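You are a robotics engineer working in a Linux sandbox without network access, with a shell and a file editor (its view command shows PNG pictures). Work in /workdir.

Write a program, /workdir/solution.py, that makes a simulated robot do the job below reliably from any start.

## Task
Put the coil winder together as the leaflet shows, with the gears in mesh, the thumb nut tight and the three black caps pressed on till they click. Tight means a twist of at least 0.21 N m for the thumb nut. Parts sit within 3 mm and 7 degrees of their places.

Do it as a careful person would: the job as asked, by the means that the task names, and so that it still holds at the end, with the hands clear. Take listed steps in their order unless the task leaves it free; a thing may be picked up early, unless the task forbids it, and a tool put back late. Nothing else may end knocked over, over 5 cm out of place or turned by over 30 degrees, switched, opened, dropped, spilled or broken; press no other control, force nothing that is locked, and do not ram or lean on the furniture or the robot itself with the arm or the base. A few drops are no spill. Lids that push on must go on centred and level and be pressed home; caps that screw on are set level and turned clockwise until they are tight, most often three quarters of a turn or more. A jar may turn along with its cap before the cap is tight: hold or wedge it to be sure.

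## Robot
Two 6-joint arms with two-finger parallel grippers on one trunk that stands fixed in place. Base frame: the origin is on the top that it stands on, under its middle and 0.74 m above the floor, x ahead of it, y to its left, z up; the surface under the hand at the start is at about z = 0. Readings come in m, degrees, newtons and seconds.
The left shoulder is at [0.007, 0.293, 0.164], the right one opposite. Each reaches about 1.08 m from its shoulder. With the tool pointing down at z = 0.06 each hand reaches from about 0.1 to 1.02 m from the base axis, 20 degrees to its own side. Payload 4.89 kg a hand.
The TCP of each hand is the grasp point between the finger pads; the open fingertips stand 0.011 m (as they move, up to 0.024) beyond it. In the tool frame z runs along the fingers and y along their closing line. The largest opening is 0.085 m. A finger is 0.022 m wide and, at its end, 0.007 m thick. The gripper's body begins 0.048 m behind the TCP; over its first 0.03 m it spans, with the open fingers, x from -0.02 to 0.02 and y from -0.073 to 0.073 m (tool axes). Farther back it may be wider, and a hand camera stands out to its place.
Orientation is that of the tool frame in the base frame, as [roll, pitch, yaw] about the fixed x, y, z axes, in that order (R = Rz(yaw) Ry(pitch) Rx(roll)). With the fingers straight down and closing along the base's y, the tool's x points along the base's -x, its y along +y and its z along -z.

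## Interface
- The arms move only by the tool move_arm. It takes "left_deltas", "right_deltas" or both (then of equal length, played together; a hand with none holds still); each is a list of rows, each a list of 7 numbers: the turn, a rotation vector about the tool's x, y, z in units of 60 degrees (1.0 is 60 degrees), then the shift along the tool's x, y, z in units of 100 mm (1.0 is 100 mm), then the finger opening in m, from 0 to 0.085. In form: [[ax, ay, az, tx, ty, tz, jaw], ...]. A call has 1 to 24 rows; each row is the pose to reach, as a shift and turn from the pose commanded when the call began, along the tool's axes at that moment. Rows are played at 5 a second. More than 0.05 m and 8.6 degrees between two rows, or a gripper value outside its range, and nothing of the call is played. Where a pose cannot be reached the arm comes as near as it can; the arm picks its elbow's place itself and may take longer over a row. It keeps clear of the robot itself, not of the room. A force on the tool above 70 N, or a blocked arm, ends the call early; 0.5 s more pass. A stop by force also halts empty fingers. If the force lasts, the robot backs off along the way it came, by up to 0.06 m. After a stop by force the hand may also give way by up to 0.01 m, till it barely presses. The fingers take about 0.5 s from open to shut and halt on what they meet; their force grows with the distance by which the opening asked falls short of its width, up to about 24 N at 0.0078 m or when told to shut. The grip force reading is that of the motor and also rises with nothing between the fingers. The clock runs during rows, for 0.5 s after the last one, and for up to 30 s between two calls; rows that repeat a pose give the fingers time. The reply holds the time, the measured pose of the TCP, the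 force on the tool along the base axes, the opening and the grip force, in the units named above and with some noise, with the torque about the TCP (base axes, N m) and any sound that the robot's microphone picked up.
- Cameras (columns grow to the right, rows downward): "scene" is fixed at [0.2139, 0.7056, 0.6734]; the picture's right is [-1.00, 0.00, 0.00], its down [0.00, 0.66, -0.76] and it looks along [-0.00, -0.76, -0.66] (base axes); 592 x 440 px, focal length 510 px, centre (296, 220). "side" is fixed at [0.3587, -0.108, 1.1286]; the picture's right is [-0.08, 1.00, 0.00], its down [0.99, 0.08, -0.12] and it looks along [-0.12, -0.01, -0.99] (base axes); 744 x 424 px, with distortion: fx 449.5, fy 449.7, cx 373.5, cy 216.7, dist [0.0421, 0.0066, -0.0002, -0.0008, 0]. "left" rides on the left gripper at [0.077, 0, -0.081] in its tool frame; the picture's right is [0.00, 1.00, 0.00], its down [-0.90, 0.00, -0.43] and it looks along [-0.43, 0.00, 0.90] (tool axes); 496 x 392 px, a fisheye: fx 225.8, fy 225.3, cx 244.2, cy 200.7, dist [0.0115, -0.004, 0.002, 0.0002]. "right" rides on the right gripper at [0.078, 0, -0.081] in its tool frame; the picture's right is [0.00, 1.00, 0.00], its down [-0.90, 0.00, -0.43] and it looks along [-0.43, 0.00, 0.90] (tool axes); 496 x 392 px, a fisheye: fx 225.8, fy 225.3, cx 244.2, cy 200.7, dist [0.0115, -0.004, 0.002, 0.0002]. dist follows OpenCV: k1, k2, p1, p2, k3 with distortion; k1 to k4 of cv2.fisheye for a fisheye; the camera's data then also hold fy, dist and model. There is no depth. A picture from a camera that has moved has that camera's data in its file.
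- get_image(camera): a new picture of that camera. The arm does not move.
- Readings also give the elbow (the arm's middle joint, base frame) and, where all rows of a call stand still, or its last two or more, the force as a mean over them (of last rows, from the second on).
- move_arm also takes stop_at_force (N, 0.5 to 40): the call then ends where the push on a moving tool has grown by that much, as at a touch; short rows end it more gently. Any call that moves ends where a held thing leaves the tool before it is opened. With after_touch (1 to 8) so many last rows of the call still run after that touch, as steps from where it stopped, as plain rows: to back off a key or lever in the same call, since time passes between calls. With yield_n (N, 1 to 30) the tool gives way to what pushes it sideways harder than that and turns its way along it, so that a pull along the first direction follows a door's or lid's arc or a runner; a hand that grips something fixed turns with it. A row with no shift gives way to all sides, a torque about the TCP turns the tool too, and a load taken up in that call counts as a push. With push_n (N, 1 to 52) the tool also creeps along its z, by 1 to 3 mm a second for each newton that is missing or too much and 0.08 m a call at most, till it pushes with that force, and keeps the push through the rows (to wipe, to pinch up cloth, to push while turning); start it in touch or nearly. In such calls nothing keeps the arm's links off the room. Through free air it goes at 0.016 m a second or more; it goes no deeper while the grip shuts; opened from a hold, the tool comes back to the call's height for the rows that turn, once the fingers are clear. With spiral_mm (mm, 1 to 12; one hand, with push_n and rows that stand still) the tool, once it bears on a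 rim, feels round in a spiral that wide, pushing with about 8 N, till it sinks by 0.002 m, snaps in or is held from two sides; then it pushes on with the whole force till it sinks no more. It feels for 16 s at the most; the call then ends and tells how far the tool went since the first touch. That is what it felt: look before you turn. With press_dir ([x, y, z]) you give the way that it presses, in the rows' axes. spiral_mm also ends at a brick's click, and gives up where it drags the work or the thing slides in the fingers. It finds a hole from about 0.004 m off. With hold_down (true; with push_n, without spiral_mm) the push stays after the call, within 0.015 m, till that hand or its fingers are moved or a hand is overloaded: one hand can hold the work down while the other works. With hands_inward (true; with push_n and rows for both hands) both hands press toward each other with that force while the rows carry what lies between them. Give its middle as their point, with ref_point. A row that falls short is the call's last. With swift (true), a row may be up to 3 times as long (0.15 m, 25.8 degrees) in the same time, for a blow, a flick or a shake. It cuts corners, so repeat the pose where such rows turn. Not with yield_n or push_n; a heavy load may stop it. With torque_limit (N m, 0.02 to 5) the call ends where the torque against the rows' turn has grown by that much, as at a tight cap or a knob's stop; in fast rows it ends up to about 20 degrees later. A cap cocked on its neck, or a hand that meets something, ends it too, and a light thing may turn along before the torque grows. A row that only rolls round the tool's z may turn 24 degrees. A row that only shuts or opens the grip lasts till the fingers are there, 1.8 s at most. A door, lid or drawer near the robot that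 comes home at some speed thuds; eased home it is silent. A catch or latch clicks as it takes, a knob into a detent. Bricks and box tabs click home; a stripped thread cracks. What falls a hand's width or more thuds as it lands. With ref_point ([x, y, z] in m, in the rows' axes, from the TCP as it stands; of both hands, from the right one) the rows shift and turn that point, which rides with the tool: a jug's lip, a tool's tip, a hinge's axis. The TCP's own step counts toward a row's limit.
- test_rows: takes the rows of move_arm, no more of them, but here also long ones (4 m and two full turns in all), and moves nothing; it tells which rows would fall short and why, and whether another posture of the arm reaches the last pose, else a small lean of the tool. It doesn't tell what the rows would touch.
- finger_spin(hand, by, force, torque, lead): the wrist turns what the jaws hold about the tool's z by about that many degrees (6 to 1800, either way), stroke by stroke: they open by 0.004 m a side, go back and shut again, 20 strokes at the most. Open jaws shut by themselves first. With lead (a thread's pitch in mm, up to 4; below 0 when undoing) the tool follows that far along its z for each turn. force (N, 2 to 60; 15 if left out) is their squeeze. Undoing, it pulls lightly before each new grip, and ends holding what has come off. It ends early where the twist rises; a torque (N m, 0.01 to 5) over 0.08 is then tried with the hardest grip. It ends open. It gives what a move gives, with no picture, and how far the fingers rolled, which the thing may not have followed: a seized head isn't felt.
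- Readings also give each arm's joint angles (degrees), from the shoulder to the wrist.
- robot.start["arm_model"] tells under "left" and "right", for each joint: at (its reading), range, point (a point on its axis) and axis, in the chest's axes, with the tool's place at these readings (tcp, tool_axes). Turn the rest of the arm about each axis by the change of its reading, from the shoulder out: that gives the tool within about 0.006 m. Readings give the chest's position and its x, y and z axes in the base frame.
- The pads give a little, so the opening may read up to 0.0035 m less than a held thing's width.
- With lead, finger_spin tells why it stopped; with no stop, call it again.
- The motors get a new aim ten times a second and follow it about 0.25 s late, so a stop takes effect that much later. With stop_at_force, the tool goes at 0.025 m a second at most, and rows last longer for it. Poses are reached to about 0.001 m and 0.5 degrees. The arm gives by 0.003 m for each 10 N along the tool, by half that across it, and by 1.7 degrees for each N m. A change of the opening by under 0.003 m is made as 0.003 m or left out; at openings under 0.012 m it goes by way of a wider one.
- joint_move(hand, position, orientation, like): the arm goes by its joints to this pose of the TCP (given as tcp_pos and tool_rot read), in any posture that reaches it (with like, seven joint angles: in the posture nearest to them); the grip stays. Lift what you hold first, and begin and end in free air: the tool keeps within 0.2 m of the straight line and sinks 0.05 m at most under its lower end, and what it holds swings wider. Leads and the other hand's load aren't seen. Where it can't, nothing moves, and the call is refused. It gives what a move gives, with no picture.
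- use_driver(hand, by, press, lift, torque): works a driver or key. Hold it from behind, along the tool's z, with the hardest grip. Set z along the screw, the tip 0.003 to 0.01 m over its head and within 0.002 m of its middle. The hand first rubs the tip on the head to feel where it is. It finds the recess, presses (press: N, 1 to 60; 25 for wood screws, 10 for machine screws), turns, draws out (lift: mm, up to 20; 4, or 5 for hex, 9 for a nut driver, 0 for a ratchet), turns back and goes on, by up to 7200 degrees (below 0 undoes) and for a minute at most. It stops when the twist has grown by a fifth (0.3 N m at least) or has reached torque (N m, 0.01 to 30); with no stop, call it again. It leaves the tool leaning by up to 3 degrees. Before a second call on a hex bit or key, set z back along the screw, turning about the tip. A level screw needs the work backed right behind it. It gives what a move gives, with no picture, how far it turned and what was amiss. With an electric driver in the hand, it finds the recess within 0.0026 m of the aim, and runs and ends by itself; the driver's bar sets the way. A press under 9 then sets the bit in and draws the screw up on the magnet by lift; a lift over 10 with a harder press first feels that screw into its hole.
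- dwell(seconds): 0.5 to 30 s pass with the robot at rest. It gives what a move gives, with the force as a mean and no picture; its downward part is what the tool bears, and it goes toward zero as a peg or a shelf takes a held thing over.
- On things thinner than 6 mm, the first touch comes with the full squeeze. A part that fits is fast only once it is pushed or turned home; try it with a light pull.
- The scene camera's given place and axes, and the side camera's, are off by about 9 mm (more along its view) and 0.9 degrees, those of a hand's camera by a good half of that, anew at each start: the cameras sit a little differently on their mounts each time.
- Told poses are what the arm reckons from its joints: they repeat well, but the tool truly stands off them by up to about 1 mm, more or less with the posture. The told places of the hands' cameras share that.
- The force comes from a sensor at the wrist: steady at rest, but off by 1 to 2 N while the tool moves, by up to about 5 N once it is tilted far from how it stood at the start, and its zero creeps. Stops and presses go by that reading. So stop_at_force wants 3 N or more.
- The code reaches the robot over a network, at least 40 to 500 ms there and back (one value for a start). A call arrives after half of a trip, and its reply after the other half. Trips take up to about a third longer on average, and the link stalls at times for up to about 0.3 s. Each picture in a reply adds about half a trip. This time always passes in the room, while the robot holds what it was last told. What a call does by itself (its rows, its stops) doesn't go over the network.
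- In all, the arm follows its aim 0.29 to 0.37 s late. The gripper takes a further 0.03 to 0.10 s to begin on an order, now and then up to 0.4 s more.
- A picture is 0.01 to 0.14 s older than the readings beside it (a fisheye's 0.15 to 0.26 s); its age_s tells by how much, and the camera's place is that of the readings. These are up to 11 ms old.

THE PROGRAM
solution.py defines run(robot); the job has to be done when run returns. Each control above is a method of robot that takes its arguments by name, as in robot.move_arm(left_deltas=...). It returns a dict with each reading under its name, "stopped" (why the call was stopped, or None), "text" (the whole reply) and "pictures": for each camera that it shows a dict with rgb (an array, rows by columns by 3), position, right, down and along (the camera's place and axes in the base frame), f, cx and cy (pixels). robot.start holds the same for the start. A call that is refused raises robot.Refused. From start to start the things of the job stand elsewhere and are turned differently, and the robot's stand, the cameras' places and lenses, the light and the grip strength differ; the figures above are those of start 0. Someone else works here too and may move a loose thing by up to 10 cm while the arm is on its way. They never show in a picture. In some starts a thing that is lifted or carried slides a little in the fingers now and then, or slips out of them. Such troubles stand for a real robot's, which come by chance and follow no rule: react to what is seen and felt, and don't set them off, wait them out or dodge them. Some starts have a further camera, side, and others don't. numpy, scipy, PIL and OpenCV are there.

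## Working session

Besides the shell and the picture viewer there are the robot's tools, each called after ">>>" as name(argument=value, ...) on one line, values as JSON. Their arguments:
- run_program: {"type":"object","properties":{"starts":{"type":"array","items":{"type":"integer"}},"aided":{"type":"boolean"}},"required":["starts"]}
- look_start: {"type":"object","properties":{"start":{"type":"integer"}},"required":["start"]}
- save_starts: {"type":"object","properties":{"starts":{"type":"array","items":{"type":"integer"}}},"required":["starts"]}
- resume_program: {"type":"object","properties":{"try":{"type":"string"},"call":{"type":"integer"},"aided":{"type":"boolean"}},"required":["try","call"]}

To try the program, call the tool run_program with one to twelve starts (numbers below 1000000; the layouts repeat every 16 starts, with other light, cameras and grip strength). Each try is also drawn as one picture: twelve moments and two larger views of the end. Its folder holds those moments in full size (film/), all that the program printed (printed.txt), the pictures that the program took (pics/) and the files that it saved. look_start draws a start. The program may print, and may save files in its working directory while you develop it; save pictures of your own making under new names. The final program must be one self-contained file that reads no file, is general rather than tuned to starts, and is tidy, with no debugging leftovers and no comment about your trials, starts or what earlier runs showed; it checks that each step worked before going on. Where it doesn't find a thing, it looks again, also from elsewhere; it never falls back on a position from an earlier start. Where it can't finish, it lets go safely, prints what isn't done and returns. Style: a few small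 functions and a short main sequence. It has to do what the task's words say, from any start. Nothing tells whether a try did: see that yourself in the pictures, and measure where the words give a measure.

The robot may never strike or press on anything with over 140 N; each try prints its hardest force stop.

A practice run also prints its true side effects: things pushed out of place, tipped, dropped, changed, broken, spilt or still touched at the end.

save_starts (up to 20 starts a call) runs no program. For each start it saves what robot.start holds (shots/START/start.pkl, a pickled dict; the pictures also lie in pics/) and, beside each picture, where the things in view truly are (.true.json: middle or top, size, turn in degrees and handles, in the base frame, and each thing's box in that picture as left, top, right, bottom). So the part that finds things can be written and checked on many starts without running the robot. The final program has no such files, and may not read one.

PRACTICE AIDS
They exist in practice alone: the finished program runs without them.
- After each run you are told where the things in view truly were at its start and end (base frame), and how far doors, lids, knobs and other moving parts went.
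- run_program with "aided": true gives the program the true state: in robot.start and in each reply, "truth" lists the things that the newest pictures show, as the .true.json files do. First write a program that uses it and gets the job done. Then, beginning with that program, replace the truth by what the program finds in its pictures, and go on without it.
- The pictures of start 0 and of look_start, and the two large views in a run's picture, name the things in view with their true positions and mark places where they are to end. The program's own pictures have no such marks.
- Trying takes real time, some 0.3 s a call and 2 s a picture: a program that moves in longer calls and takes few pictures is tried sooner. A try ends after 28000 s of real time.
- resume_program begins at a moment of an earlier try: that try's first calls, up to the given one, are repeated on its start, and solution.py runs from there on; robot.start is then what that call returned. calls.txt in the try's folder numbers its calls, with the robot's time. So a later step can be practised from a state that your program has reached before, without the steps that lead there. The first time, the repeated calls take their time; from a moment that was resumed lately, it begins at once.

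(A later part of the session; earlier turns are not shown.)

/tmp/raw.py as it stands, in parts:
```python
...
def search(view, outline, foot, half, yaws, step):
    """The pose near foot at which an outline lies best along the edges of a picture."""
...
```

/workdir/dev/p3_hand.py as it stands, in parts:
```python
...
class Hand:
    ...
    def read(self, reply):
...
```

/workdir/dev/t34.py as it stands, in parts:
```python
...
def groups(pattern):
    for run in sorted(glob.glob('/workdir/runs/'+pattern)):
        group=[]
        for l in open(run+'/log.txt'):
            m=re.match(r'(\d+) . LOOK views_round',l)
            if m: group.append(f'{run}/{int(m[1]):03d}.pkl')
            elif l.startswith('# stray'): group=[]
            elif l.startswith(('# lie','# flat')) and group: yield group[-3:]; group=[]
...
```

```bash
cd /workdir/dev && cp final_v1.py ../solution.py && ls ../runs/042_start325 && cut -c1-220 ../runs/042_start325/log.txt | grep -n "" | head -120
```

```text
005.pkl
006.pkl
009.pkl
011.pkl
013.pkl
015.pkl
017.pkl
019.pkl
023.pkl
024.pkl
027.pkl
029.pkl
031.pkl
033.pkl
035.pkl
037.pkl
040.pkl
045.pkl
060.pkl
063.pkl
068.pkl
083.pkl
086.pkl
092.pkl
118.pkl
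133.pkl
135.pkl
138.pkl
140.pkl
142.pkl
145.pkl
147.pkl
150.pkl
156.pkl
161.pkl
166.pkl
172.pkl
177.pkl
182.pkl
186.pkl
188.pkl
190.pkl
193.pkl
195.pkl
198.pkl
201.pkl
203.pkl
206.pkl
208.pkl
210.pkl
213.pkl
215.pkl
218.pkl
224.pkl
229.pkl
234.pkl
238.pkl
240.pkl
242.pkl
245.pkl
247.pkl
250.pkl
253.pkl
255.pkl
258.pkl
260.pkl
262.pkl
265.pkl
267.pkl
270.pkl
276.pkl
281.pkl
286.pkl
290.pkl
292.pkl
294.pkl
297.pkl
299.pkl
302.pkl
305.pkl
307.pkl
310.pkl
312.pkl
314.pkl
317.pkl
319.pkl
322.pkl
324.pkl
326.pkl
328.pkl
331.pkl
333.pkl
336.pkl
339.pkl
341.pkl
344.pkl
346.pkl
348.pkl
351.pkl
353.pkl
356.pkl
362.pkl
367.pkl
372.pkl
376.pkl
378.pkl
380.pkl
383.pkl
385.pkl
388.pkl
391.pkl
393.pkl
396.pkl
398.pkl
400.pkl
403.pkl
405.pkl
408.pkl
414.pkl
419.pkl
424.pkl
428.pkl
430.pkl
432.pkl
435.pkl
437.pkl
440.pkl
443.pkl
445.pkl
448.pkl
450.pkl
452.pkl
455.pkl
457.pkl
460.pkl
466.pkl
471.pkl
476.pkl
480.pkl
482.pkl
484.pkl
487.pkl
489.pkl
493.pkl
496.pkl
498.pkl
501.pkl
503.pkl
505.pkl
508.pkl
510.pkl
513.pkl
519.pkl
524.pkl
529.pkl
533.pkl
535.pkl
537.pkl
540.pkl
542.pkl
545.pkl
548.pkl
550.pkl
553.pkl
555.pkl
557.pkl
560.pkl
562.pkl
565.pkl
571.pkl
576.pkl
581.pkl
585.pkl
587.pkl
589.pkl
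592.pkl
594.pkl
597.pkl
600.pkl
602.pkl
605.pkl
607.pkl
609.pkl
612.pkl
614.pkl
617.pkl
623.pkl
628.pkl
633.pkl
637.pkl
639.pkl
641.pkl
644.pkl
646.pkl
649.pkl
652.pkl
654.pkl
657.pkl
659.pkl
661.pkl
664.pkl
666.pkl
669.pkl
675.pkl
680.pkl
685.pkl
689.pkl
691.pkl
693.pkl
696.pkl
698.pkl
701.pkl
calls.txt
film
film.png
log.txt
pics
printed.txt
solution.py
1:1 l 2s travel<park  p=[507.4 237.9 300. ] y=-0.1 t=0.1 F=[-0.3, 0.3, 1.0] Tz=0.01 w=85.2 g=0.0 
2:2 l 4s travel<park  p=[370.1 339.6 299.6] y=-0.1 t=0.1 F=[0.3, -0.5, 0.7] Tz=0.0 w=85.2 g=0.0 
3:3 r 5s travel<find_base  p=[ 527.2 -194.9  299.9] y=-0.1 t=0.1 F=[0.0, 0.2, 0.6] Tz=0.01 w=85.2 g=0.0 
4:4 r 8s travel<find_base  p=[379.3   0.2 300. ] y=-0.1 t=0.1 F=[0.0, 0.0, 0.2] Tz=0.0 w=85.2 g=0.1 
5:5 r LOOK find_base 
6:6 r LOOK find_base 
7:7 r 11s travel<find_base  p=[379.7  -0.  134.6] y=-0.1 t=0.1 F=[0.0, 0.3, 0.4] Tz=0.01 w=85.2 g=0.0 
8:8 r 14s travel<find_base  p=[322.9 -38.9 135.2] y=-90.0 t=0.1 F=[0.2, 0.2, 0.1] Tz=0.0 w=85.2 g=0.0 
9:9 r LOOK find_base 
10:10 r 17s travel<find_base  p=[ 322.2 -163.8  135.5] y=-90.0 t=0.1 F=[0.3, 0.5, 0.0] Tz=0.0 w=85.2 g=0.2 
11:11 r LOOK find_base gear tray [483, -360, 8] yaw -91.0 tilt 0
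12:12 r 21s travel<find_base  p=[ 353.4 -163.9  135.2] y=0.2 t=0.2 F=[0.2, 0.2, 0.5] Tz=0.0 w=85.2 g=0.1 
13:13 r LOOK find_base 
14:14 r 23s travel<find_base  p=[352.5 -38.9 135.6] y=0.2 t=0.3 F=[0.1, 0.0, 0.5] Tz=0.01 w=85.2 g=0.0 
15:15 r LOOK find_base 
16:16 r 27s travel<find_base  p=[323.2 -38.8 134.7] y=89.7 t=0.3 F=[0.0, 0.1, 0.0] Tz=0.01 w=85.2 g=0.0 
17:17 r LOOK find_base 
18:18 r 29s travel<find_base  p=[ 322.7 -163.2  134.8] y=90.2 t=0.2 F=[0.0, 0.2, 0.3] Tz=-0.01 w=85.2 g=0.1 
19:19 r LOOK find_base 
20:20 r 33s travel<park  p=[ 369.6 -290.9  134.9] y=0.0 t=0.2 F=[0.1, 0.4, 0.2] Tz=0.0 w=85.2 g=0.0 
21:21 r 35s travel<park  p=[ 369.9 -290.   300.2] y=0.1 t=0.1 F=[0.0, 0.0, 0.1] Tz=0.0 w=85.2 g=0.0 
22:22 l 38s travel<find_base  p=[380.9   0.4 300.1] y=-0.1 t=0.0 F=[0.0, 0.2, 0.2] Tz=0.0 w=85.2 g=0.1 
23:23 l LOOK find_base 
24:24 l LOOK find_base 
25:25 l 42s travel<find_base  p=[380.8   0.6 134.9] y=-0.1 t=0.1 F=[-0.2, 0.3, 0.2] Tz=0.01 w=85.2 g=0.1 
26:26 l 45s travel<find_base  p=[ 327.1 -101.2  135.2] y=-89.8 t=0.3 F=[-0.3, 0.6, 0.9] Tz=0.0 w=85.2 g=0.0 
27:27 l LOOK find_base 
28:28 l 47s travel<find_base  p=[324.5  24.1 134.7] y=-89.7 t=0.2 F=[-0.4, 0.2, 0.2] Tz=-0.02 w=85.2 g=0.1 
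29:29 l LOOK find_base 
30:30 l 51s travel<find_base  p=[355.   24.8 135.1] y=-0.2 t=0.4 F=[0.2, 0.8, 0.8] Tz=-0.01 w=85.2 g=0.1 
31:31 l LOOK find_base 
32:32 l 53s travel<find_base  p=[ 356.1 -101.5  134.8] y=-0.2 t=0.4 F=[-0.5, 0.5, 0.3] Tz=0.0 w=85.2 g=0.1 
33:33 l LOOK find_base 
34:34 l 57s travel<find_base  p=[ 327.1 -100.3  135.1] y=90.3 t=0.1 F=[-0.1, 0.4, 0.6] Tz=0.0 w=85.2 g=0.1 
35:35 l LOOK find_base 
36:36 l 60s travel<find_base  p=[324.9  23.5 134.9] y=89.9 t=0.2 F=[-0.4, 0.3, -0.1] Tz=-0.01 w=85.2 g=0.1 
37:37 l LOOK find_base 
38:# STEP brake pad
39:38 l 64s travel<outlooks  p=[370.5 340.2 134.3] y=0.1 t=0.1 F=[-0.5, -0.1, 0.2] Tz=-0.01 w=85.2 g=0.0 
40:39 l 66s travel<outlooks  p=[369.9 339.8 300.3] y=0.1 t=0.2 F=[-0.1, 0.3, 0.5] Tz=-0.01 w=85.2 g=0.1 
41:40 l LOOK outlooks<standing 
42:# outlook [([0.397, 0.261, 0.004], np.float64(0.73)), ([0.224, 0.274, 0.004], np.float64(0.69))]
43:42 l 68s travel<hover  p=[369.5 340.1 134.8] y=0.1 t=0.1 F=[-0.2, 0.4, 0.2] Tz=0.01 w=85.2 g=0.1 
44:43 l 70s travel<hover  p=[396.3 260.4 134.9] y=-25.6 t=0.1 F=[-0.5, 0.6, 0.3] Tz=0.0 w=85.2 g=0.1 
45:44 l 73s hover<take_upright {'stop_at_force': 5} p=[397.1 261.   88. ] y=-25.5 t=0.2 F=[0.2, -0.3, 0.4] Tz=-0.01 w=85.2 g=0.0 
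46:45 l LOOK hover<take_upright 
47:# hover [([0.3971, 0.2606, 0.004], np.float64(0.71))]
48:47 l 75s take<take_upright  p=[396.9 260.4  72.5] y=-25.2 t=0.4 F=[-0.2, 0.3, 0.7] Tz=0.0 w=54.5 g=0.1 
49:48 l 78s take<take_upright {'stop_at_force': 5} p=[396.9 260.3  28.2] y=-25.2 t=0.2 F=[-0.3, 0.2, 0.6] Tz=0.0 w=54.5 g=0.1 
50:49 l 80s grip<close_on  p=[396.9 260.3  28.7] y=-25.2 t=0.2 F=[0.0, 0.1, 1.7] Tz=-0.02 w=37.2 g=1.6 
51:50 l 82s rise<back_out  p=[396.8 260.2  99.4] y=-25.2 t=0.2 F=[-0.6, -0.1, 0.1] Tz=-0.03 w=36.7 g=1.9 
52:51 l 83s rise<back_out  p=[396.6 260.3 134.9] y=-25.2 t=0.5 F=[0.1, 0.5, 0.1] Tz=-0.02 w=36.7 g=1.8 
53:52 l 87s travel<carry  p=[328.5  26.8 135.8] y=89.9 t=0.1 F=[0.1, 0.5, 0.4] Tz=-0.01 w=36.7 g=1.8 
54:53 l 88s travel<carry  p=[327.1  27.6 124.9] y=89.8 t=0.1 F=[0.5, 0.2, 0.6] Tz=-0.01 w=36.7 g=2.0 
55:54 l 94s touch<lower {'stop_at_force': 4} p=[327.6  27.1  79.6] y=89.8 t=0.1 F=[-0.3, 0.0, 1.2] Tz=-0.01 w=36.7 g=2.1 
56:55 l 99s touch<lower {'stop_at_force': 4} p=[327.5  26.8  43.2] y=89.8 t=0.1 F=[-0.3, 0.0, 0.5] Tz=-0.01 w=36.7 g=2.1 
57:# foot 0.0185 seat 0.014
58:56 l 100s grip<release  p=[327.4  26.8  43.1] y=89.8 t=0.4 F=[-0.8, -0.3, 0.8] Tz=-0.01 w=50.9 g=0.1 
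59:57 l 102s rise<release  p=[327.5  26.9 103. ] y=89.8 t=0.1 F=[-0.4, 0.2, 0.2] Tz=-0.04 w=50.9 g=0.1 
60:58 l 103s rise<travel  p=[327.9  26.8 133.1] y=89.8 t=0.1 F=[0.4, 0.5, 0.0] Tz=-0.02 w=84.7 g=0.0 
61:59 l 105s travel<on_post  p=[327.9  26.8 133.1] y=89.8 t=0.1 F=[0.3, 0.6, 0.3] Tz=-0.03 w=84.7 g=0.1 
62:60 l LOOK on_post<fit brake pad [327, 28, 18] yaw 51.0 tilt 0
63:# on post [0.6986 0.0137] seat 0.014
64:# STEP spool
65:61 l 109s travel<outlooks  p=[368.4 340.2 136. ] y=0.5 t=0.3 F=[-0.7, 0.2, 0.2] Tz=-0.02 w=84.7 g=0.1 
66:62 l 111s travel<outlooks  p=[369.3 340.  300. ] y=0.0 t=0.1 F=[0.4, 0.3, 0.1] Tz=-0.03 w=84.7 g=0.0 
67:63 l LOOK outlooks<standing 
68:# outlook [([0.354, 0.334, 0.004], np.float64(0.7))]
69:65 l 114s travel<hover  p=[369.4 339.8 135. ] y=0.0 t=0.1 F=[-0.3, -0.2, 1.0] Tz=-0.01 w=84.7 g=0.0 
70:66 l 115s travel<hover  p=[355.1 335.1 135.3] y=-16.5 t=0.4 F=[0.3, 0.0, 0.2] Tz=-0.01 w=84.7 g=0.0 
71:67 l 118s hover<take_upright {'stop_at_force': 5} p=[354.  334.2 105.7] y=-16.4 t=0.2 F=[-0.2, 0.6, 1.4] Tz=0.0 w=84.7 g=0.2 
72:68 l LOOK hover<take_upright 
73:# hover [([0.3543, 0.3348, 0.004], np.float64(0.73))]
74:70 l 119s take<take_upright  p=[354.  334.   91.7] y=-15.9 t=0.2 F=[-0.2, -0.2, 0.5] Tz=-0.01 w=67.9 g=0.1 
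75:71 l 122s take<take_upright {'stop_at_force': 5} p=[354.5 334.8  45.7] y=-15.9 t=0.5 F=[-0.5, 0.1, 0.7] Tz=0.0 w=67.9 g=0.2 
76:72 l 124s grip<close_on  p=[354.5 334.8  45.9] y=-15.9 t=0.5 F=[-0.1, 0.3, 0.6] Tz=0.0 w=52.3 g=37.7 
77:73 l 126s rise<back_out  p=[354.4 334.5  99.6] y=-15.9 t=0.2 F=[-0.1, -0.2, -1.6] Tz=-0.03 w=52.3 g=37.8 
78:74 l 127s rise<back_out  p=[354.5 334.5 134.7] y=-15.9 t=0.3 F=[-0.4, 0.0, -1.5] Tz=-0.03 w=52.3 g=37.8 
79:75 l 131s travel<carry  p=[325.8  28.1 136.5] y=89.5 t=0.3 F=[0.7, 0.6, -1.2] Tz=-0.02 w=52.3 g=37.9 
80:76 l 132s travel<carry  p=[327.9  28.3 141.7] y=90.0 t=0.2 F=[-0.1, 0.3, -1.7] Tz=-0.03 w=52.3 g=38.1 
81:77 l 135s touch<lower {'stop_at_force': 4} p=[327.9  27.9 128.3] y=90.0 t=0.2 F=[0.2, 0.9, -1.2] Tz=-0.02 w=52.3 g=37.5 stopped in row 9 (left hand): FORCE
82:# foot 0.0864 seat 0.022
83:78 l 143s lower<fit {'push_n': 8, 'spiral_mm': 4, 'press_dir': [0.003490651415223732, 0.0017453177327606496, 0.9999923845803574]} p=[327.   27.3  61.9] y=89.9 t=0.5 F=[0.4, -0.6, -1.1] Tz=0.0 w=52.1 g=37.7 the left tool 
84:# foot 0.02
85:79 l 145s grip<release  p=[327.   27.3  62. ] y=89.9 t=0.5 F=[-0.5, 0.7, 0.7] Tz=0.0 w=66.5 g=0.0 
86:80 l 146s rise<release  p=[327.   27.5 121.7] y=89.9 t=0.2 F=[-0.3, 0.2, 0.1] Tz=-0.02 w=66.5 g=0.2 
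87:81 l 148s rise<travel  p=[326.9  27.6 153.1] y=89.9 t=0.2 F=[-0.8, 0.6, 0.1] Tz=-0.04 w=85.2 g=0.0 
88:82 l 150s travel<on_post  p=[327.8  26.6 152.8] y=89.9 t=0.2 F=[-0.5, 0.8, 0.2] Tz=-0.02 w=85.2 g=0.1 
89:83 l LOOK on_post<fit wire spool [327, 28, 42] yaw 44.0 tilt 0
90:# on post [0.8161 0.0237] seat 0.022
91:# STEP brake pad
92:84 l 154s travel<outlooks  p=[369.7 340.2 152. ] y=0.0 t=0.4 F=[-0.4, 0.5, 0.6] Tz=-0.01 w=85.2 g=0.0 
93:85 l 156s travel<outlooks  p=[369.5 340.1 299.8] y=0.1 t=0.2 F=[0.3, -0.1, 0.5] Tz=-0.03 w=85.2 g=0.1 
94:86 l LOOK outlooks<standing 
95:# outlook [([0.224, 0.274, 0.004], np.float64(0.72))]
96:88 l 159s travel<hover  p=[369.2 340.  109.9] y=0.1 t=0.2 F=[-0.2, 0.3, 0.5] Tz=-0.02 w=85.2 g=0.0 
97:89 l 161s travel<hover  p=[369.8 340.  110.1] y=-41.7 t=11.9 F=[0.2, 0.4, 0.5] Tz=0.01 w=85.2 g=0.0 
98:90 l 163s travel<hover  p=[234.3 265.2 109.5] y=-41.7 t=12.1 F=[1.1, 0.4, 0.6] Tz=0.02 w=85.2 g=0.1 
99:91 l 165s hover<take_upright {'stop_at_force': 5} p=[234.4 265.   88.8] y=-41.7 t=12.1 F=[-0.3, 0.0, 0.9] Tz=0.0 w=85.2 g=0.1 
100:92 l LOOK hover<take_upright 
101:# hover [([0.2225, 0.274, 0.004], np.float64(0.87))]
102:94 l 167s take<take_upright  p=[230.4 266.7  73.3] y=-41.7 t=12.1 F=[0.5, -0.2, 1.0] Tz=0.0 w=54.5 g=0.1 
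103:95 l 170s take<take_upright {'stop_at_force': 5} p=[223.1 272.9  29.8] y=-42.3 t=11.9 F=[0.0, 0.1, 1.1] Tz=0.01 w=54.5 g=0.0 
104:96 l 172s grip<close_on  p=[223.1 272.9  30.1] y=-42.2 t=11.5 F=[0.2, 0.1, 2.2] Tz=0.01 w=36.7 g=2.3 
105:98 l 173s rise<back_out  p=[224.  272.7  99. ] y=-42.2 t=11.8 F=[-0.1, 0.0, 0.1] Tz=-0.02 w=36.7 g=1.5 
106:99 l 175s back_out<put_down  p=[370.4 340.1 134.9] y=-42.2 t=11.8 F=[-0.1, 0.1, 0.3] Tz=0.0 w=36.7 g=2.0 
107:100 l 177s back_out<put_down  p=[370.2 340.2 135. ] y=-42.2 t=0.1 F=[0.0, 0.3, 0.1] Tz=-0.03 w=36.7 g=2.4 
108:# lane [0.475 0.375 0.   ] 0 -0.015 [-0.  0. 12.]
109:102 l 183s travel<carry  p=[476.  374.8 134.7] y=0.0 t=0.1 F=[-0.5, 0.2, 0.6] Tz=-0.02 w=36.7 g=1.4 
110:103 l 185s travel<carry  p=[475.7 374.7 135. ] y=-0.1 t=12.1 F=[-0.1, 0.4, -0.1] Tz=0.0 w=36.7 g=2.0 
111:104 l 186s travel<carry  p=[476.7 374.8 134.9] y=-0.1 t=12.1 F=[-0.1, 0.9, 0.3] Tz=0.02 w=36.7 g=2.2 
112:105 l 188s travel<carry  p=[477.  376.1  46.3] y=0.4 t=11.7 F=[0.4, 0.2, 1.2] Tz=0.0 w=36.7 g=2.4 
113:106 l 191s touch<put_down {'stop_at_force': 4} p=[476.6 375.   25.2] y=0.4 t=11.6 F=[0.4, 1.2, 2.2] Tz=0.04 w=37.2 g=2.5 stopped in row 13 (left hand): FORCE
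114:107 l 193s grip<release  p=[476.7 375.1  25.2] y=0.4 t=12.1 F=[0.2, 0.5, 1.0] Tz=0.02 w=50.9 g=0.1 
115:109 l 194s rise<release  p=[476.7 375.3  84.8] y=0.4 t=12.1 F=[0.5, -0.2, -0.2] Tz=-0.02 w=50.9 g=0.0 
116:111 l 196s rise<back_out  p=[476.6 375.2 100.3] y=0.4 t=12.1 F=[0.2, -0.1, 0.8] Tz=-0.02 w=50.9 g=0.0 
117:113 l 198s rise<back_out  p=[476.  375.  134.7] y=0.4 t=12.1 F=[-0.1, 0.0, 0.5] Tz=-0.02 w=50.9 g=0.1 
118:114 l 199s back_out<put_down  p=[475.9 375.1 135. ] y=0.4 t=0.2 F=[-0.2, 0.3, 0.2] Tz=-0.03 w=50.9 g=0.0 
119:116 l 201s travel<hover  p=[475.1 375.3 134.9] y=-6.2 t=0.5 F=[0.3, 0.6, -0.1] Tz=-0.02 w=84.7 g=0.0 
120:117 l 204s hover<take_upright {'stop_at_force': 5} p=[474.9 374.8  84.1] y=-6.2 t=0.4 F=[0.2, 0.4, 0.8] Tz=-0.01 w=84.7 g=0.0 
```

```bash
cd /workdir/dev && cat p3_hand.py
```

```text
# ---------------------------------------------------------------- hands

def tool(yaw, lean=0.0):
    """Fingers down with the camera behind them as seen along yaw; lean swings the wrist that way."""
    return Rotation.from_euler("ZY", [yaw, 180.0 + lean], degrees=True)


def fingertips(opening):
    """How far the fingertips stand beyond the TCP."""
    return 0.011 + 0.93 * (np.sqrt(0.05715 ** 2 - (opening / 2 - 0.0049) ** 2) - 0.04304)


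def hull(opening):
    """Points on the fingers, their links, the gripper's body, the wrist and the camera, in the tool frame."""
    tip, gap = fingertips(opening), opening / 2
    boxes = [((-0.011, 0.011), (gap, gap + 0.008), (tip - 0.03, tip)),
             ((-0.014, 0.014), (gap, gap + 0.025), (-0.048, tip - 0.035)),
             ((-0.02, 0.02), (0.0, 0.073), (-0.09, -0.048)), ((0.04, 0.1), (0.0, 0.025), (-0.1, -0.055)),
             ((-0.045, 0.045), (0.0, 0.045), (-0.18, -0.1)), ((-0.06, 0.06), (0.0, 0.06), (-0.31, -0.2))]
    points = np.array([point for box in boxes for point in product(*(np.linspace(*span, 6) for span in box))])
    return np.r_[points, points * [1, -1, 1]]


class Hand:
    def __init__(self, robot, side):
        self.robot, self.side = robot, side
        self.root = at_height(robot.start["arm_model"][side]["point"][0], 0.0)
        self.outward = np.sign(self.root[1])
        self.home = np.array([0.37, 0.025 + 0.315 * self.outward, 0.30])
        self.mount = np.zeros(6)      # correction to the told place of its camera
        self.gain = np.ones(3)        # correction to its camera's colours
        self.base = None              # pose of the winder's base as this hand finds it
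        self.columns = {}             # what stands in the way, as upright cylinders: x, y, radius and top
        self.bench = Bench()
        self.mishap = None            # where it last lost or missed the part that it is fitting
        self.misses = []              # places and yaws at which a grasp failed
        self.part = None              # what it holds
        self.load = np.zeros(3)       # the foot of that part in the tool frame
        self.slant = 0.0              # the lean at which that part stands upright
        self.askew = 180.0            # the base's yaw less the hand's when that part goes on
        self.jaw = OPEN
        self.clicks = 0
        self.read(robot.start)

    def read(self, reply):
        self.text = reply["text"]
        self.clicks += "snap" in self.text or "click" in self.text
        self.pos = np.array(reply[self.side + "_tcp_pos"], float)
        self.rot = Rotation.from_euler("xyz", reply[self.side + "_tool_rot"], degrees=True)
        self.width = reply[self.side + "_gripper_width"]
        self.holds = reply[self.side + "_gripper_force"] > 0.6 and self.width > 0.008
        joints = reply[self.side + "_joint angles"]
        wound = self.outward * (joints[6] - joints[0])
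        self.yaw = wound + wrap(bearing(self.rot.apply([0, 1, 0])) - 90.0 - wound)
        back = -self.rot.apply(UP)
        self.lean = np.degrees(np.arctan2(back @ heading(self.yaw), back[2]))
        return reply["stopped"]

    @property
    def foot(self):
        return self.pos + self.rot.apply(self.load)

    def on_base(self, place):
        return self.base[:3] + turn(self.base[3]).apply(place)

    def rows(self, poses):
        """Poses given in the base frame, as the robot takes them."""
        back, rows, last = self.rot.inv(), [], np.zeros(3)
        for pos, rot in poses:
            spin = (back * rot).as_rotvec(degrees=True)
            if np.linalg.norm(spin - last) > 180:
                spin *= 1 - 360 / np.linalg.norm(spin)
            rows.append([*spin / 60, *back.apply(pos - self.pos) * 10, self.jaw])
            last = spin
        return {self.side + "_deltas": np.array(rows).tolist()}

    def play(self, poses, **options):
        return self.read(self.robot.move_arm(**self.rows(poses), **options))

    def move(self, pos, yaw=None, lean=0.0, pace=1.0, **options):
        """Goes along a straight line; tells why it was stopped, if it was."""
        goal = np.r_[pos, self.yaw if yaw is None else yaw, lean]
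        for _ in range(5):
            start = np.r_[self.pos, self.yaw, self.lean]
            way = goal - start
            count = int(max(np.linalg.norm(way[:3]) / 0.035, np.linalg.norm(way[3:]) / 8.0) / pace) + 1
            marks = start + way * np.minimum(np.arange(1, count + 2) / count, 1)[:22, None]
            stopped = self.play([(m[:3], tool(*m[3:])) for m in marks], **options)
            if stopped or count < 22:
                break
        return stopped

    def touch(self, pos, lean=0.0):
        """Creeps towards pos until it meets something."""
        return self.move(pos, lean=lean, pace=0.06, stop_at_force=4)

    def go(self, pos, yaw=None, lean=0.0):
        """A move through free air, which has to arrive."""
        stopped = self.move(pos, yaw, lean)
        if stopped or np.linalg.norm(self.pos - pos) > 0.02:
            raise Trouble(stopped or f"a place is out of the {self.side} hand's reach")

    def rise(self, z):
        """Goes straight up or, where the robot's body is in the way, back along the fingers."""
        if self.pos[2] < z - 0.003:
            goal = at_height(self.pos, z)
            if abs(self.lean) > 2 and not self.may_go([[*goal, self.yaw, self.lean]]):
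                goal += (z - self.pos[2]) * np.tan(np.radians(self.lean)) * heading(self.yaw)
            self.go(goal, lean=self.lean)

    def travel(self, pos, yaw, lean=0.0, height=CLEAR):
        """Goes to the given height, across, and up or down to pos."""
        height = max(height, min(pos[2], self.pos[2]))
        self.rise(height)
        if self.pos[2] > height + 0.003:
            self.go(at_height(self.pos, height), lean=self.lean)
        if lean > self.lean + 5:
            self.go(self.pos, yaw, lean)
        self.go(at_height(pos, height), yaw, lean)
        if abs(pos[2] - height) > 0.003:
            self.go(pos, yaw, lean)

    def still(self, rows=3, **options):
        return self.play([(self.pos, self.rot)] * rows, **options)

    def grip(self, opening):
        self.jaw = float(np.clip(opening, 0.0, OPEN))
        return self.still()

    def look(self):
        return View(self.robot.get_image(camera=self.side)["pictures"][self.side], self.pos, self.mount, self.gain)

    def park(self):
        self.jaw = OPEN
        if np.linalg.norm(self.pos - self.home) > 0.01:
            self.travel(self.home, 0.0)

    def can_reach(self, pos, yaw, lean):
        """Not where the arm folds up, comes down low, swings its elbow out beyond its foot or runs out of twist."""
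        back = -tool(yaw, lean).apply(UP)
        wrist = pos + 0.242 * back - self.root
        reach = np.hypot(*wrist[:2])
        if not 0.256 < reach < 0.8:
            return False
        ahead = heading(bearing(wrist) + self.outward * np.degrees(np.arcsin(0.134 / reach)))
        tilt = np.arctan2(back @ ahead, back[2])
        out, up = wrist @ ahead - 0.1 * np.cos(tilt), wrist[2] - 0.164 + 0.1 * np.sin(tilt)
        span = np.hypot(out, up)
        rise = np.arctan2(up, out) + np.arccos(min((0.425 ** 2 + span ** 2 - 0.392 ** 2) / (0.85 * span), 1.0))
        return up > 0.01 and self.outward * 0.425 * np.cos(rise) * ahead[1] < 0.058 and abs(yaw - bearing(ahead)) < 160

    def room(self, pos, yaw, lean, opening, wary=True):
        """The least gap between the hand at this pose and the winder or, if wary, whatever may stand on the bench."""
        points = pos + tool(yaw, lean).apply(hull(opening))
        u, v, z = turn(-self.base[3]).apply(points - self.base[:3]).T
        beside = np.maximum(abs(u) - PLATE_SIZE[0], abs(v) - PLATE_SIZE[1])
        gaps = [np.maximum(beside, z - PLATE_SIZE[2]),
                np.where(wary & (beside > 0.035) & (z > RIM + 0.003), z - self.bench.height(points), 1.0)]
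        gaps += [np.maximum(apart(points.T, column) - column[2], z - column[3]) for column in self.columns.values()]
        return np.min(gaps)

    def may_go(self, marks):
        """Asks the robot whether the hand would get through these positions, yaws and leans."""
        path = np.array([np.r_[self.pos, self.yaw, self.lean], *marks])
        steps = np.concatenate([np.linspace(a, b, 4)[1:] for a, b in zip(path, path[1:])])
        return "fall short" not in self.robot.test_rows(**self.rows([(m[:3], tool(*m[3:])) for m in steps]))["text"]
```

```bash
cd /workdir/dev && cut -c1-220 ../runs/042_start325/log.txt | grep -n "" | sed -n 120,190p; cat show.sh
```

```text
120:117 l 204s hover<take_upright {'stop_at_force': 5} p=[474.9 374.8  84.1] y=-6.2 t=0.4 F=[0.2, 0.4, 0.8] Tz=-0.01 w=84.7 g=0.0 
121:118 l LOOK hover<take_upright brake pad [475, 375, 4] yaw -20.0 tilt 0; small carton [707, 360, 45] yaw -84.0 tilt 0
122:# hover [([0.4755, 0.3753, -0.0], np.float64(0.91))]
123:120 l 206s take<take_upright  p=[475.5 375.9  68.1] y=-6.2 t=0.2 F=[-0.4, 0.0, 0.4] Tz=-0.01 w=54.0 g=0.0 
124:121 l 209s take<take_upright {'stop_at_force': 5} p=[475.6 375.6  23.9] y=-6.2 t=0.3 F=[-0.6, 0.2, 0.3] Tz=-0.02 w=54.0 g=0.0 
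125:122 l 210s grip<close_on  p=[475.6 375.6  24.1] y=-6.2 t=0.3 F=[-0.8, 0.1, 1.1] Tz=-0.03 w=36.0 g=2.2 
126:123 l 212s rise<back_out  p=[475.4 375.2  99.9] y=-6.2 t=0.3 F=[-0.1, -0.1, 0.0] Tz=-0.04 w=36.0 g=2.7 
127:124 l 214s rise<back_out  p=[475.4 375.2 135. ] y=-6.2 t=0.4 F=[-0.5, -0.2, -0.1] Tz=-0.03 w=36.0 g=3.0 
128:125 l 217s travel<carry  p=[327.8  27.2 136.3] y=90.0 t=0.3 F=[0.6, -0.2, 0.7] Tz=-0.02 w=36.0 g=1.9 
129:126 l 219s travel<carry  p=[328.   27.1 124. ] y=90.0 t=0.3 F=[-0.6, 0.1, 0.7] Tz=-0.01 w=36.0 g=2.5 
130:127 l 221s touch<lower {'stop_at_force': 4} p=[328.4  26.6 110.6] y=90.0 t=0.4 F=[-0.4, 0.8, 0.7] Tz=-0.02 w=36.0 g=1.7 stopped in row 9 (left hand): FORCE
131:# foot 0.0865 seat 0.062
132:128 l 241s lower<fit {'push_n': 8, 'spiral_mm': 4, 'press_dir': [0.003490651415223732, 0.005235931932136362, 0.9999801999887294]} p=[324.2  29.3  84.3] y=88.8 t=0.2 F=[-0.8, -3.7, 7.9] Tz=-0.02 w=35.3 g=0.5 the left tool
133:# foot 0.0602
134:129 l 243s grip<release  p=[324.1  29.8  83.8] y=88.9 t=0.1 F=[-0.6, -0.4, 0.8] Tz=-0.02 w=49.2 g=0.1 
135:130 l 245s rise<release  p=[324.   29.8 142.2] y=88.9 t=0.1 F=[-1.0, -0.4, 0.8] Tz=-0.03 w=49.2 g=0.1 
136:131 l 246s travel<on_post  p=[324.1  29.8 132.9] y=88.9 t=0.1 F=[0.1, -0.1, 0.7] Tz=-0.01 w=85.2 g=0.0 
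137:132 l 247s travel<on_post  p=[327.7  27.3 133. ] y=89.9 t=0.1 F=[-0.4, 0.0, 0.4] Tz=-0.01 w=85.2 g=0.1 
138:133 l LOOK on_post<fit brake pad [319, 34, 82] yaw 86.0 tilt 90
139:# on post [0 0] seat 0.062
140:134 l 250s travel<on_post  p=[327.6  27.3 132.9] y=40.1 t=0.1 F=[-0.2, -0.2, 0.2] Tz=-0.02 w=85.2 g=0.0 
141:135 l LOOK on_post<fit 
142:# on post [0 0] seat 0.062
143:136 l 254s travel<outlooks  p=[370.  340.2 134.9] y=-0.1 t=0.2 F=[-0.6, 0.0, 0.2] Tz=-0.02 w=85.2 g=0.1 
144:137 l 256s travel<outlooks  p=[370.5 339.8 300.2] y=-0.1 t=0.2 F=[0.2, 0.1, 0.3] Tz=-0.03 w=85.2 g=0.0 
145:138 l LOOK outlooks<strays 
146:139 l 260s travel<outlooks  p=[400.5 -70.1 301. ] y=-0.0 t=0.2 F=[-0.7, 0.7, 0.7] Tz=-0.02 w=85.2 g=0.1 
147:140 l LOOK outlooks<strays 
148:141 l 264s travel<outlooks  p=[400.7 -70.2 300.4] y=90.1 t=0.1 F=[0.6, 0.2, 0.7] Tz=-0.02 w=85.2 g=0.1 
149:142 l LOOK outlooks<strays 
150:143 l 269s travel<outlooks  p=[399.7 -71.  299.6] y=-82.2 t=0.2 F=[-0.4, 0.3, 0.8] Tz=-0.01 w=85.2 g=0.2 
151:144 l 271s travel<outlooks  p=[399.5 -70.1 299.7] y=-90.0 t=0.2 F=[0.1, 0.2, 0.3] Tz=-0.03 w=85.2 g=0.0 
152:145 l LOOK outlooks<strays 
153:146 l 275s travel<outlooks  p=[369.5 339.1 298.6] y=-90.0 t=0.3 F=[-0.1, 0.4, 0.4] Tz=-0.03 w=85.2 g=0.1 
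154:147 l LOOK outlooks<strays 
155:148 l 280s travel<outlooks  p=[370.2 340.8 298.9] y=82.2 t=0.1 F=[-0.2, 0.6, 0.7] Tz=-0.02 w=85.2 g=0.0 
156:149 l 282s travel<outlooks  p=[370.5 339.8 299. ] y=90.1 t=0.2 F=[-1.0, 0.3, 0.5] Tz=-0.03 w=85.2 g=0.1 
157:150 l LOOK outlooks<strays 
158:# stray [0.293 0.082 0.012] 0.27
159:152 l 286s travel<views_round  p=[370.3 339.1 134.2] y=90.1 t=0.2 F=[0.1, 0.7, 0.5] Tz=-0.02 w=85.2 g=0.1 
160:153 l 291s travel<views_round  p=[334.8 180.1 134.9] y=-81.5 t=0.3 F=[0.2, 0.2, 0.1] Tz=-0.02 w=85.2 g=0.1 
161:154 l 295s travel<views_round  p=[312.9  78.6 134.7] y=169.6 t=0.3 F=[-0.2, 0.2, 0.1] Tz=-0.03 w=85.2 g=0.1 
162:155 l 296s travel<views_round  p=[312.5  78.1  90.3] y=169.6 t=0.3 F=[-0.4, 0.0, 1.0] Tz=-0.02 w=85.2 g=0.2 
163:156 l LOOK views_round<righted brake pad [320, 33, 81] yaw 74.0 tilt 88
164:158 l 298s rise<travel  p=[312.3  78.2 135.3] y=169.6 t=0.3 F=[-0.2, 0.3, 0.0] Tz=-0.04 w=85.2 g=0.1 
165:159 l 303s travel<views_round  p=[282.1  98.  134.5] y=-55.4 t=0.4 F=[-0.4, 0.2, 0.5] Tz=-0.03 w=85.2 g=0.0 
166:160 l 304s travel<views_round  p=[282.   98.6  64.9] y=-55.5 t=0.4 F=[0.0, -0.6, 0.4] Tz=-0.02 w=85.2 g=0.0 
167:161 l LOOK views_round<righted brake pad [319, 33, 81] yaw 77.0 tilt 90
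168:163 l 307s rise<travel  p=[281.7  98.6 135.8] y=-55.5 t=0.2 F=[0.3, -0.1, 0.6] Tz=-0.04 w=85.2 g=0.0 
169:164 l 310s travel<views_round  p=[277.8  69.  134.6] y=39.7 t=0.3 F=[0.0, 0.4, 0.6] Tz=-0.04 w=85.2 g=0.0 
170:165 l 312s travel<views_round  p=[276.8  69.7  90.6] y=39.6 t=0.3 F=[-2.6, 0.5, 3.0] Tz=-0.09 w=85.2 g=0.1 
171:166 l LOOK views_round<righted brake pad [320, 33, 81] yaw 72.0 tilt 85
172:# flat 0 0
173:# lie [0.3198 0.0322 0.029 ] tilt 19 to 90 merit 0.26
174:168 l 315s rise<travel  p=[277.8  69.5 134.3] y=39.7 t=0.2 F=[-0.3, 0.2, 0.2] Tz=-0.04 w=85.2 g=0.0 
175:169 l 320s travel<views_round  p=[328.   41.6 135.1] y=-132.3 t=0.2 F=[0.1, 0.3, 0.5] Tz=-0.03 w=85.2 g=0.0 
176:170 l 322s travel<views_round  p=[339.6  35.3 134.4] y=-171.2 t=0.2 F=[0.2, 0.1, 0.5] Tz=-0.03 w=85.2 g=0.2 
177:171 l 324s travel<views_round  p=[340.1  34.7  64.8] y=-171.2 t=0.3 F=[0.2, 0.2, 0.5] Tz=-0.01 w=85.2 g=0.0 
178:172 l LOOK views_round<righted brake pad [317, 33, 81] yaw 59.0 tilt 64
179:174 l 326s rise<travel  p=[339.8  34.9 136.1] y=-171.2 t=0.3 F=[-0.5, -0.1, -0.4] Tz=-0.04 w=85.2 g=0.1 
180:175 l 330s travel<views_round  p=[309.3  48.6 134.1] y=-56.0 t=0.1 F=[-0.1, 0.1, -0.1] Tz=-0.03 w=85.2 g=0.0 
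181:176 l 332s travel<views_round  p=[308.   49.1  65.3] y=-56.1 t=0.4 F=[-0.3, 0.3, 0.4] Tz=-0.03 w=85.2 g=0.1 
182:177 l LOOK views_round<righted 
183:179 l 334s rise<travel  p=[308.1  49.3 135.4] y=-56.1 t=0.4 F=[-0.2, -0.1, -0.2] Tz=-0.03 w=85.2 g=0.2 
184:180 l 338s travel<views_round  p=[309.6  14.6 134.8] y=58.7 t=0.2 F=[0.1, 0.2, 0.7] Tz=-0.03 w=85.2 g=0.1 
185:181 l 340s travel<views_round  p=[309.2  15.1  64.7] y=58.6 t=0.2 F=[-0.7, 0.1, 0.1] Tz=-0.01 w=85.2 g=0.1 
186:182 l LOOK views_round<righted 
187:# flat 0 0
188:# lie [0.3234 0.031  0.0699] tilt 11 to -11 merit 0.24
189:183 l 343s rise<travel  p=[309.   15.1 134.9] y=58.6 t=0.2 F=[0.3, 0.9, 0.1] Tz=-0.03 w=85.2 g=0.1 
190:184 l 346s travel<outlooks  p=[369.4 339.9 136.2] y=0.2 t=0.0 F=[0.1, 0.5, 0.0] Tz=-0.03 w=85.2 g=0.0 
show () 
{ 
    awk -v a=$2 -v b=$3 '/^[0-9]/{n=$1} n>=a && n<=b' ../runs/$1/log.txt | grep -v "^# outlook" | sed -E 's/np.float64//g; s/; the commanded.*//' | cut -c1-${4:-190};
    echo
}
```

```bash
cd /workdir/dev && cat p6_pick.py
```

```text
# ---------------------------------------------------------------- finding and taking upright parts

LIFT = 0.06
LEAST_LEAN, MOST_LEAN = -24.0, 60.0


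def outlooks(hand, near):
    """Pictures of the bench from one place after another, the nearer place first."""
    places = sorted([hand.home, np.array([0.40, hand.base[1], 0.30])], key=lambda place: apart(place, near))
    hand.jaw = OPEN
    for which, yaw in ((0, 0.0), (1, 0.0), (1, 90.0), (1, -90.0), (0, -90.0), (0, 90.0)):
        hand.travel(places[which], yaw)
        view = hand.look()
        hand.bench.survey(view)
        yield view


def off_base(hand, view, part, pose):
    """Is this a part of its own, rather than something that stands on the base?"""
    face = pose[:3] + part.face * UP
    for z in (DECK, 0.04, 0.07, 0.094):
        seen = face + (view.place - face) * (z - face[2]) / (view.place[2] - face[2])
        u, v, _ = turn(-hand.base[3]).apply(seen - hand.base[:3])
        if abs(u) < 0.14 and abs(v) < (0.055 if z == DECK else 0.03):
            return False
    return True


def standing(hand, part):
    """Places where the part seems to stand: clear sightings at once, doubtful ones after all outlooks."""
    doubtful = []
    for view in outlooks(hand, hand.base if part is HOLDER else hand.home):
        found = [sight for sight in loose(view, part, view.place, 0.3, 0.002) if off_base(hand, view, part, sight[0])]
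        note("outlook", [(p[:3].round(3).tolist(), round(m, 2)) for p, m in found[:3]])
        if found and found[0][1] > 0.42:
            yield found.pop(0)[0]
        doubtful += found
    tried = []
    for pose, merit in sorted(doubtful, key=lambda sight: -sight[1]):
        if merit > 0.3 and len(tried) < 3 and all(apart(pose, other) > 0.02 for other in tried):
            tried.append(pose)
            yield pose


def grasp_pose(part, foot, yaw, lean):
    """Where the TCP has to be; a leaning finger takes the part near its lowest corner."""
    aside = 0.008 * min(lean / 30.0, 1.0)
    contact = foot[:3] + (part.tips + (0.011 - aside) * np.sin(np.radians(lean))) * UP
    return contact + tool(yaw, lean).apply([aside, 0.0, -fingertips(part.width)])


def approaches(hand, foot):
    """The yaws and leans with which the hand can take a part here, the handiest first."""
    outward = bearing(foot[:3] - hand.root)
    for lean in range(0, 45, 4):
        for aside in sorted(range(-90, 91, 15), key=abs):
            if hand.can_reach(at_height(foot, 0.1 if lean else CLEAR), outward + aside, lean):
                yield outward + aside, lean


def first_free(hand, grasp, width, options):
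    """The first of these yaws and leans with which the arm gets to its grasp clear of the winder and the robot."""
    options = list(options)
    roomy = (angles for angles in options if min(hand.room(grasp(*angles) + z * UP, *angles, opening, wary=False)
                                                 for z, opening in ((0.0, width + 0.014), (LIFT, OPEN))) > 0.002)
    for yaw, lean in islice(chain(roomy, options), 40):
        pos = grasp(yaw, lean)
        above = pos - LIFT * tool(yaw, lean).apply(UP)
        if hand.may_go([[*mark, yaw, lean] for mark in (above, pos, pos + LIFT * UP)]):
            return yaw, lean
        note("not free", round(yaw), lean)
    raise Trouble("it lies out of reach")


def unevenness(view, centre, yaw, near, far):
    """How far a strip as wide as a finger, which leads away from centre, is from plain ground."""
    strip = np.array(list(product(np.arange(near, far, 0.002), np.arange(-0.012, 0.013, 0.002), [0.0])))
    colours = view.colours(view.pixels(centre + turn(yaw).apply(strip)))
    return 1.0 - painted(colours, "ground").mean() + colours.std(0).max() / 60


def clutter(view, contact, width, yaw):
    """How much is in the way of the two fingers."""
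    near, far = width / 2 + 0.004, width / 2 + 0.015
    return max(0.45, *(unevenness(view, contact, yaw + side, near, far) for side in (-90, 90)))


def hover(hand, part, pose):
    """Goes over a part and looks again, following it if it has moved; gives its pose and the picture, or None."""
    hand.jaw, blind = OPEN, []
    for _ in range(4):
        options = sorted(approaches(hand, pose), key=lambda option: any(abs(option[0] - yaw) < 55 for yaw in blind))
        yaw, lean = first_free(hand, partial(grasp_pose, part, pose), part.width, options)
        above = grasp_pose(part, pose, yaw, lean) - LIFT * tool(yaw, lean).apply(UP)
        hand.travel(at_height(above, 0.11 if lean else CLEAR), yaw, lean, height=0.11 if lean else CLEAR)
        if hand.move(above, yaw, lean, stop_at_force=5):
            break
        view = hand.look()
        found = loose(view, part, pose, 0.11, 0.0012)
        note("hover", [(p[:3].round(4).tolist(), round(m, 2)) for p, m in found[:3]])
        found = [sight for sight in found if sight[1] > 0.43 and off_base(hand, view, part, sight[0])]
        if found:
            aim, pose = pose, max(found, key=lambda sight: sight[1] - 5 * apart(sight[0], pose))[0]
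            if apart(aim, pose) < 0.012:
                return pose, view
        elif blind:
            break
        else:
            blind.append(yaw)
            back_out(hand)
    back_out(hand)


def back_out(hand):
    """Comes upright and clear of everything, away from the arm's foot."""
    hand.rise(0.1)
    if apart(hand.pos, hand.root) < 0.29:
        hand.go(at_height(hand.home, CLEAR), lean=hand.lean)
    hand.rise(CLEAR)
    if abs(hand.lean) > 2:
        hand.go(hand.pos)


def close_on(hand, part, width):
    """Squeezes the part, the soft pad lightly; tells whether there is something of that width between the fingers."""
    opening = width - (0.0035 if part is PAD else 0.014)
    if hand.grip(opening):
        hand.grip(width + 0.01)
        hand.grip(opening)
    return hand.holds and hand.width > width - 0.0045


def take(hand, part, foot, yaw, lean):
    hand.jaw = min(part.width + 0.014, OPEN)
    grasp = grasp_pose(part, foot, yaw, lean)
    hand.go(grasp - 0.045 * tool(yaw, lean).apply(UP), yaw, lean)
    if hand.move(grasp, yaw, lean, stop_at_force=5):
        if hand.pos[2] - grasp[2] > part.face - part.tips - 0.0065:
            hand.misses.append((foot, yaw))
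            raise Trouble("the fingers met something beside it")
        hand.go(hand.pos + 0.002 * UP, yaw, lean)
    if not close_on(hand, part, part.width) or hand.width > part.width + 0.0045:
        raise Trouble("it is not in the hand")
    hand.part, hand.slant, hand.askew = part, lean, 180.0
    hand.load = hand.rot.inv().apply(foot[:3] - hand.pos) * [1, 0, 1]


def release(hand):
    hand.grip(hand.width + 0.014)
    hand.part = None
    hand.rise(hand.pos[2] + LIFT)


def missed(hand, place, yaw, radius=0.01):
    """How often a move like this one has failed here."""
    return sum(apart(place, there) < radius and abs(wrap(yaw - tried, 180.0)) < 25 for there, tried in hand.misses)


def bare_spot(hand, leans):
    """A bare spot on the bench, and a yaw at which the hand has room for these leans over it."""
    def drawback(spot, yaw):
        gap = min(hand.room(spot + (0.025 - lean / 6000) * UP, yaw, lean, 0.07) for lean in leans)
        return (apart(spot, hand.home) + 0.5 * apart(spot, hand.base) + 0.0005 * abs(yaw)
                - 30 * min(gap, 0.012) + 9 * (gap < 0.002) + missed(hand, spot, yaw, 0.1))

    spots = [np.array([x, y, 0.0]) for x in np.arange(0.15, 0.56, 0.025) for y in np.arange(-0.4, 0.41, 0.025)]
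    options = [(spot, yaw) for spot in filter(hand.bench.bare, spots) for yaw in range(-120, 121, 15)
               if all(hand.can_reach(spot + z * UP, yaw, lean) for z in (0.015, CLEAR) for lean in leans)]
    for spot, yaw in sorted(options, key=lambda option: drawback(*option))[:60]:
        if hand.may_go([[*spot[:2], z, yaw, lean] for lean in leans for z in (CLEAR, 0.015)]):
            note("lane", spot.round(3), yaw, round(drawback(spot, yaw), 3), np.round(leans))
            return spot, yaw
    raise Trouble("there is no room to set it down")


def carry(hand, pos, yaw, lean):
    """Brings a load to pos, leaning the hand only once it is there."""
    back_out(hand)
    if abs(lean) > 2:
        hand.travel(at_height(pos, CLEAR), yaw)
    hand.travel(pos, yaw, lean)


def put_down(hand):
    """Sets what the hand holds on a bare spot, as near upright as the hand can turn it; gives that spot."""
    back_out(hand)
    lean = np.clip(hand.slant - 90.0 * (hand.part is MANDREL), 0.0, MOST_LEAN)
    again = hand.part is MANDREL or abs(hand.slant - lean) > hand.part.leeway
    spot, yaw = bare_spot(hand, (LEAST_LEAN * again, 0.0, lean))
    pos = spot - tool(yaw, lean).apply(hand.load)
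    hand.misses.append((spot, yaw))
    carry(hand, at_height(pos, max(pos[2] + 0.02, 0.045)), yaw, lean)
    hand.misses.pop()
    hand.touch(at_height(pos, 0.005), lean)
    release(hand)
    back_out(hand)
    return spot


def grasp_angles(hand, part, pose, view):
    """The yaw and lean for a grasp; the crank is taken with its handle in line with the camera."""
    options = list(approaches(hand, pose))
    if not options:
        raise Trouble("it lies out of reach")
    outward, lean = options[0]
    options.sort(key=lambda option: clutter(view, pose[:3] + part.tips * UP, part.width, option[0])
                 + missed(hand, pose, option[0]) + 0.02 * option[1] + 0.001 * abs(option[0] - hand.yaw))
    if part is CRANK and not lean and not missed(hand, pose, handle(view, pose)):
        options.insert(0, (outward + wrap(handle(view, pose) - outward, 180.0), 0))
    return first_free(hand, partial(grasp_pose, part, pose), part.width, options)


def take_upright(hand, part, pose):
    """Takes a part that stands near pose, setting it down in between if it cannot be taken as it has to go on."""
    for moved in range(3):
        sight = hover(hand, HOLDER if part is MANDREL else part, pose)
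        if not sight and not moved:
            return
        if not sight:
            break
        pose, view = sight
        if part is MANDREL:
            return take(hand, part, at_height(pose, 0.004), hand.yaw, 0.0)
        yaw, lean = grasp_angles(hand, part, pose, view)
        take(hand, part, pose, yaw, lean)
        hand.bench.vacate(pose[:3], part.radius)
        if part is CRANK:
            hand.askew = wrap(handle(view, pose) - yaw)
        if not lean and abs(wrap(hand.askew, 180.0)) < 5:
            return
        pose = put_down(hand)
    raise Trouble("it could not be taken afresh")
```

```bash
cd /workdir/dev && cat > t73.py <<'EOF'
import glob,re,sys
rows=[]
for f in sorted(glob.glob('../runs/0[2-4]*/log.txt')):
    step=None;n=0
    L=open(f).read().split('\n')
    for i,l in enumerate(L):
        if l.startswith('# STEP'):
            step=l[7:];n+=1
        if step=='brake pad' and 'lower<fit' in l and 'spiral' in l:
            prev=[x for x in L[max(0,i-3):i] if 'touch<lower' in x or 'lower<fit' in x]
            p0=re.search(r'p=\[([^\]]*)\]',prev[-1]).group(1).split()
            p1=re.search(r'p=\[([^\]]*)\]',l).group(1).split()
            t0=int(re.search(r' (\d+)s ',prev[-1]).group(1));t1=int(re.search(r' (\d+)s ',l).group(1))
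            F=re.search(r'F=(\[[^\]]*\])',l).group(1)
            w=re.search(r'w=([\d.]+) g=([\d.]+)',l).groups()
            w0=re.search(r'w=([\d.]+) g=([\d.]+)',prev[-1]).groups()
            print(f.split('/')[2],n,L[i-1][2:13],L[i+1][2:13],'d',[round(float(b)-float(a),1) for a,b in zip(p0,p1)],t1-t0,F,w0,w, l.split('g=')[-1][4:110])
EOF
python t73.py | cut -c1-250 | tail -70; grep -c "STEP brake pad" ../runs/0[2-4]*/log.txt | awk -F: '{s+=$2} END{print s}'
```

```text
025_start13 3 foot 0.0858 foot 0.0588 d [0.1, 0.9, -27.0] 13 [-0.2, 1.8, 8.9] ('37.0', '1.4') ('37.3', '3.4') 
028_start105 3 foot 0.0855 foot 0.0601 d [-0.3, 0.8, -25.4] 7 [0.3, -0.5, 2.8] ('36.3', '3.2') ('36.3', '2.8') the left tool went since the first touch: [-0.0003, 0.0004, 0.0004] stopped in row 3 (left hand): the held
032_start104 1 foot 0.0857 foot 0.0158 d [-0.1, -0.2, -69.9] 13 [-2.0, 0.5, 9.8] ('37.2', '1.8') ('36.7', '1.2') 
033_start214 3 foot 0.0859 foot 0.0603 d [-0.6, -1.0, -25.6] 19 [2.6, 1.1, 9.1] ('37.2', '1.9') ('36.3', '3.4') the left tool went since the first touch: [-0.0006, -0.0009, 0.0004]
033_start301 3 foot 0.0854 foot 0.0594 d [-0.8, 3.5, -26.0] 12 [-1.0, -0.2, 3.5] ('37.2', '2.9') ('39.6', '11.3')  the left tool went since the first touch: [-0.0006, 0.0035, 0.0] stopped in row 3 (left hand): it sank an
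033_start306 3 foot 0.086  foot 0.0601 d [-0.8, -2.0, -25.9] 10 [0.5, -0.3, 3.0] ('36.8', '1.8') ('38.1', '6.6') the left tool went since the first touch: [-0.0007, -0.0025, 0.0005] stopped in row 3 (left hand): it sank
034_start308 1 foot 0.0859 foot 0.0154 d [-0.3, -0.1, -70.5] 23 [-2.1, -2.5, 9.3] ('36.7', '1.6') ('36.7', '2.2') the left tool went since the first touch: [0.0, 0.0001, 0.0]
034_start309 3 foot 0.0855 foot 0.0602 d [0.2, 1.6, -25.3] 20 [-1.6, -0.1, 6.5] ('37.1', '1.6') ('38.9', '5.7') the left tool went since the first touch: [0.0005, 0.0013, 0.0014]
034_start312 1 foot 0.0867 foot 0.0157 d [-0.7, -0.2, -71.0] 13 [-1.9, 1.1, 6.7] ('37.1', '1.8') ('36.5', '0.1') 
034_start313 3 foot 0.0859 foot 0.0688 d [-0.7, 0.1, -17.1] 2 [-0.1, 0.0, -0.2] ('36.4', '2.5') ('36.4', '2.5') stopped in row 3 (left hand): the held thing left the tool;  is now the measured one
034_start315 1 foot 0.086  foot 0.0154 d [-0.5, -0.4, -70.6] 24 [6.0, 8.5, 7.7] ('37.7', '2.1') ('37.2', '1.7') the left tool went since the first touch: [-0.0004, -0.0008, 0.0]
039_start316 1 foot 0.0861 foot 0.0163 d [-1.0, -1.5, -69.8] 22 [0.4, 2.0, 6.4] ('37.2', '1.5') ('37.7', '2.4') the left tool went since the first touch: [-0.0007, -0.0015, 0.0]
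039_start322 3 foot 0.0859 foot 0.0595 d [-0.2, -0.5, -26.4] 20 [-0.8, 0.8, 9.3] ('37.2', '2.4') ('36.8', '4.5') the left tool went since the first touch: [-0.0004, -0.0004, -0.0005]
042_start325 3 foot 0.0865 foot 0.0602 d [-4.2, 2.7, -26.3] 20 [-0.8, -3.7, 7.9] ('36.0', '1.7') ('35.3', '0.5') the left tool went since the first touch: [-0.004, 0.0023, 0.0]
104
```

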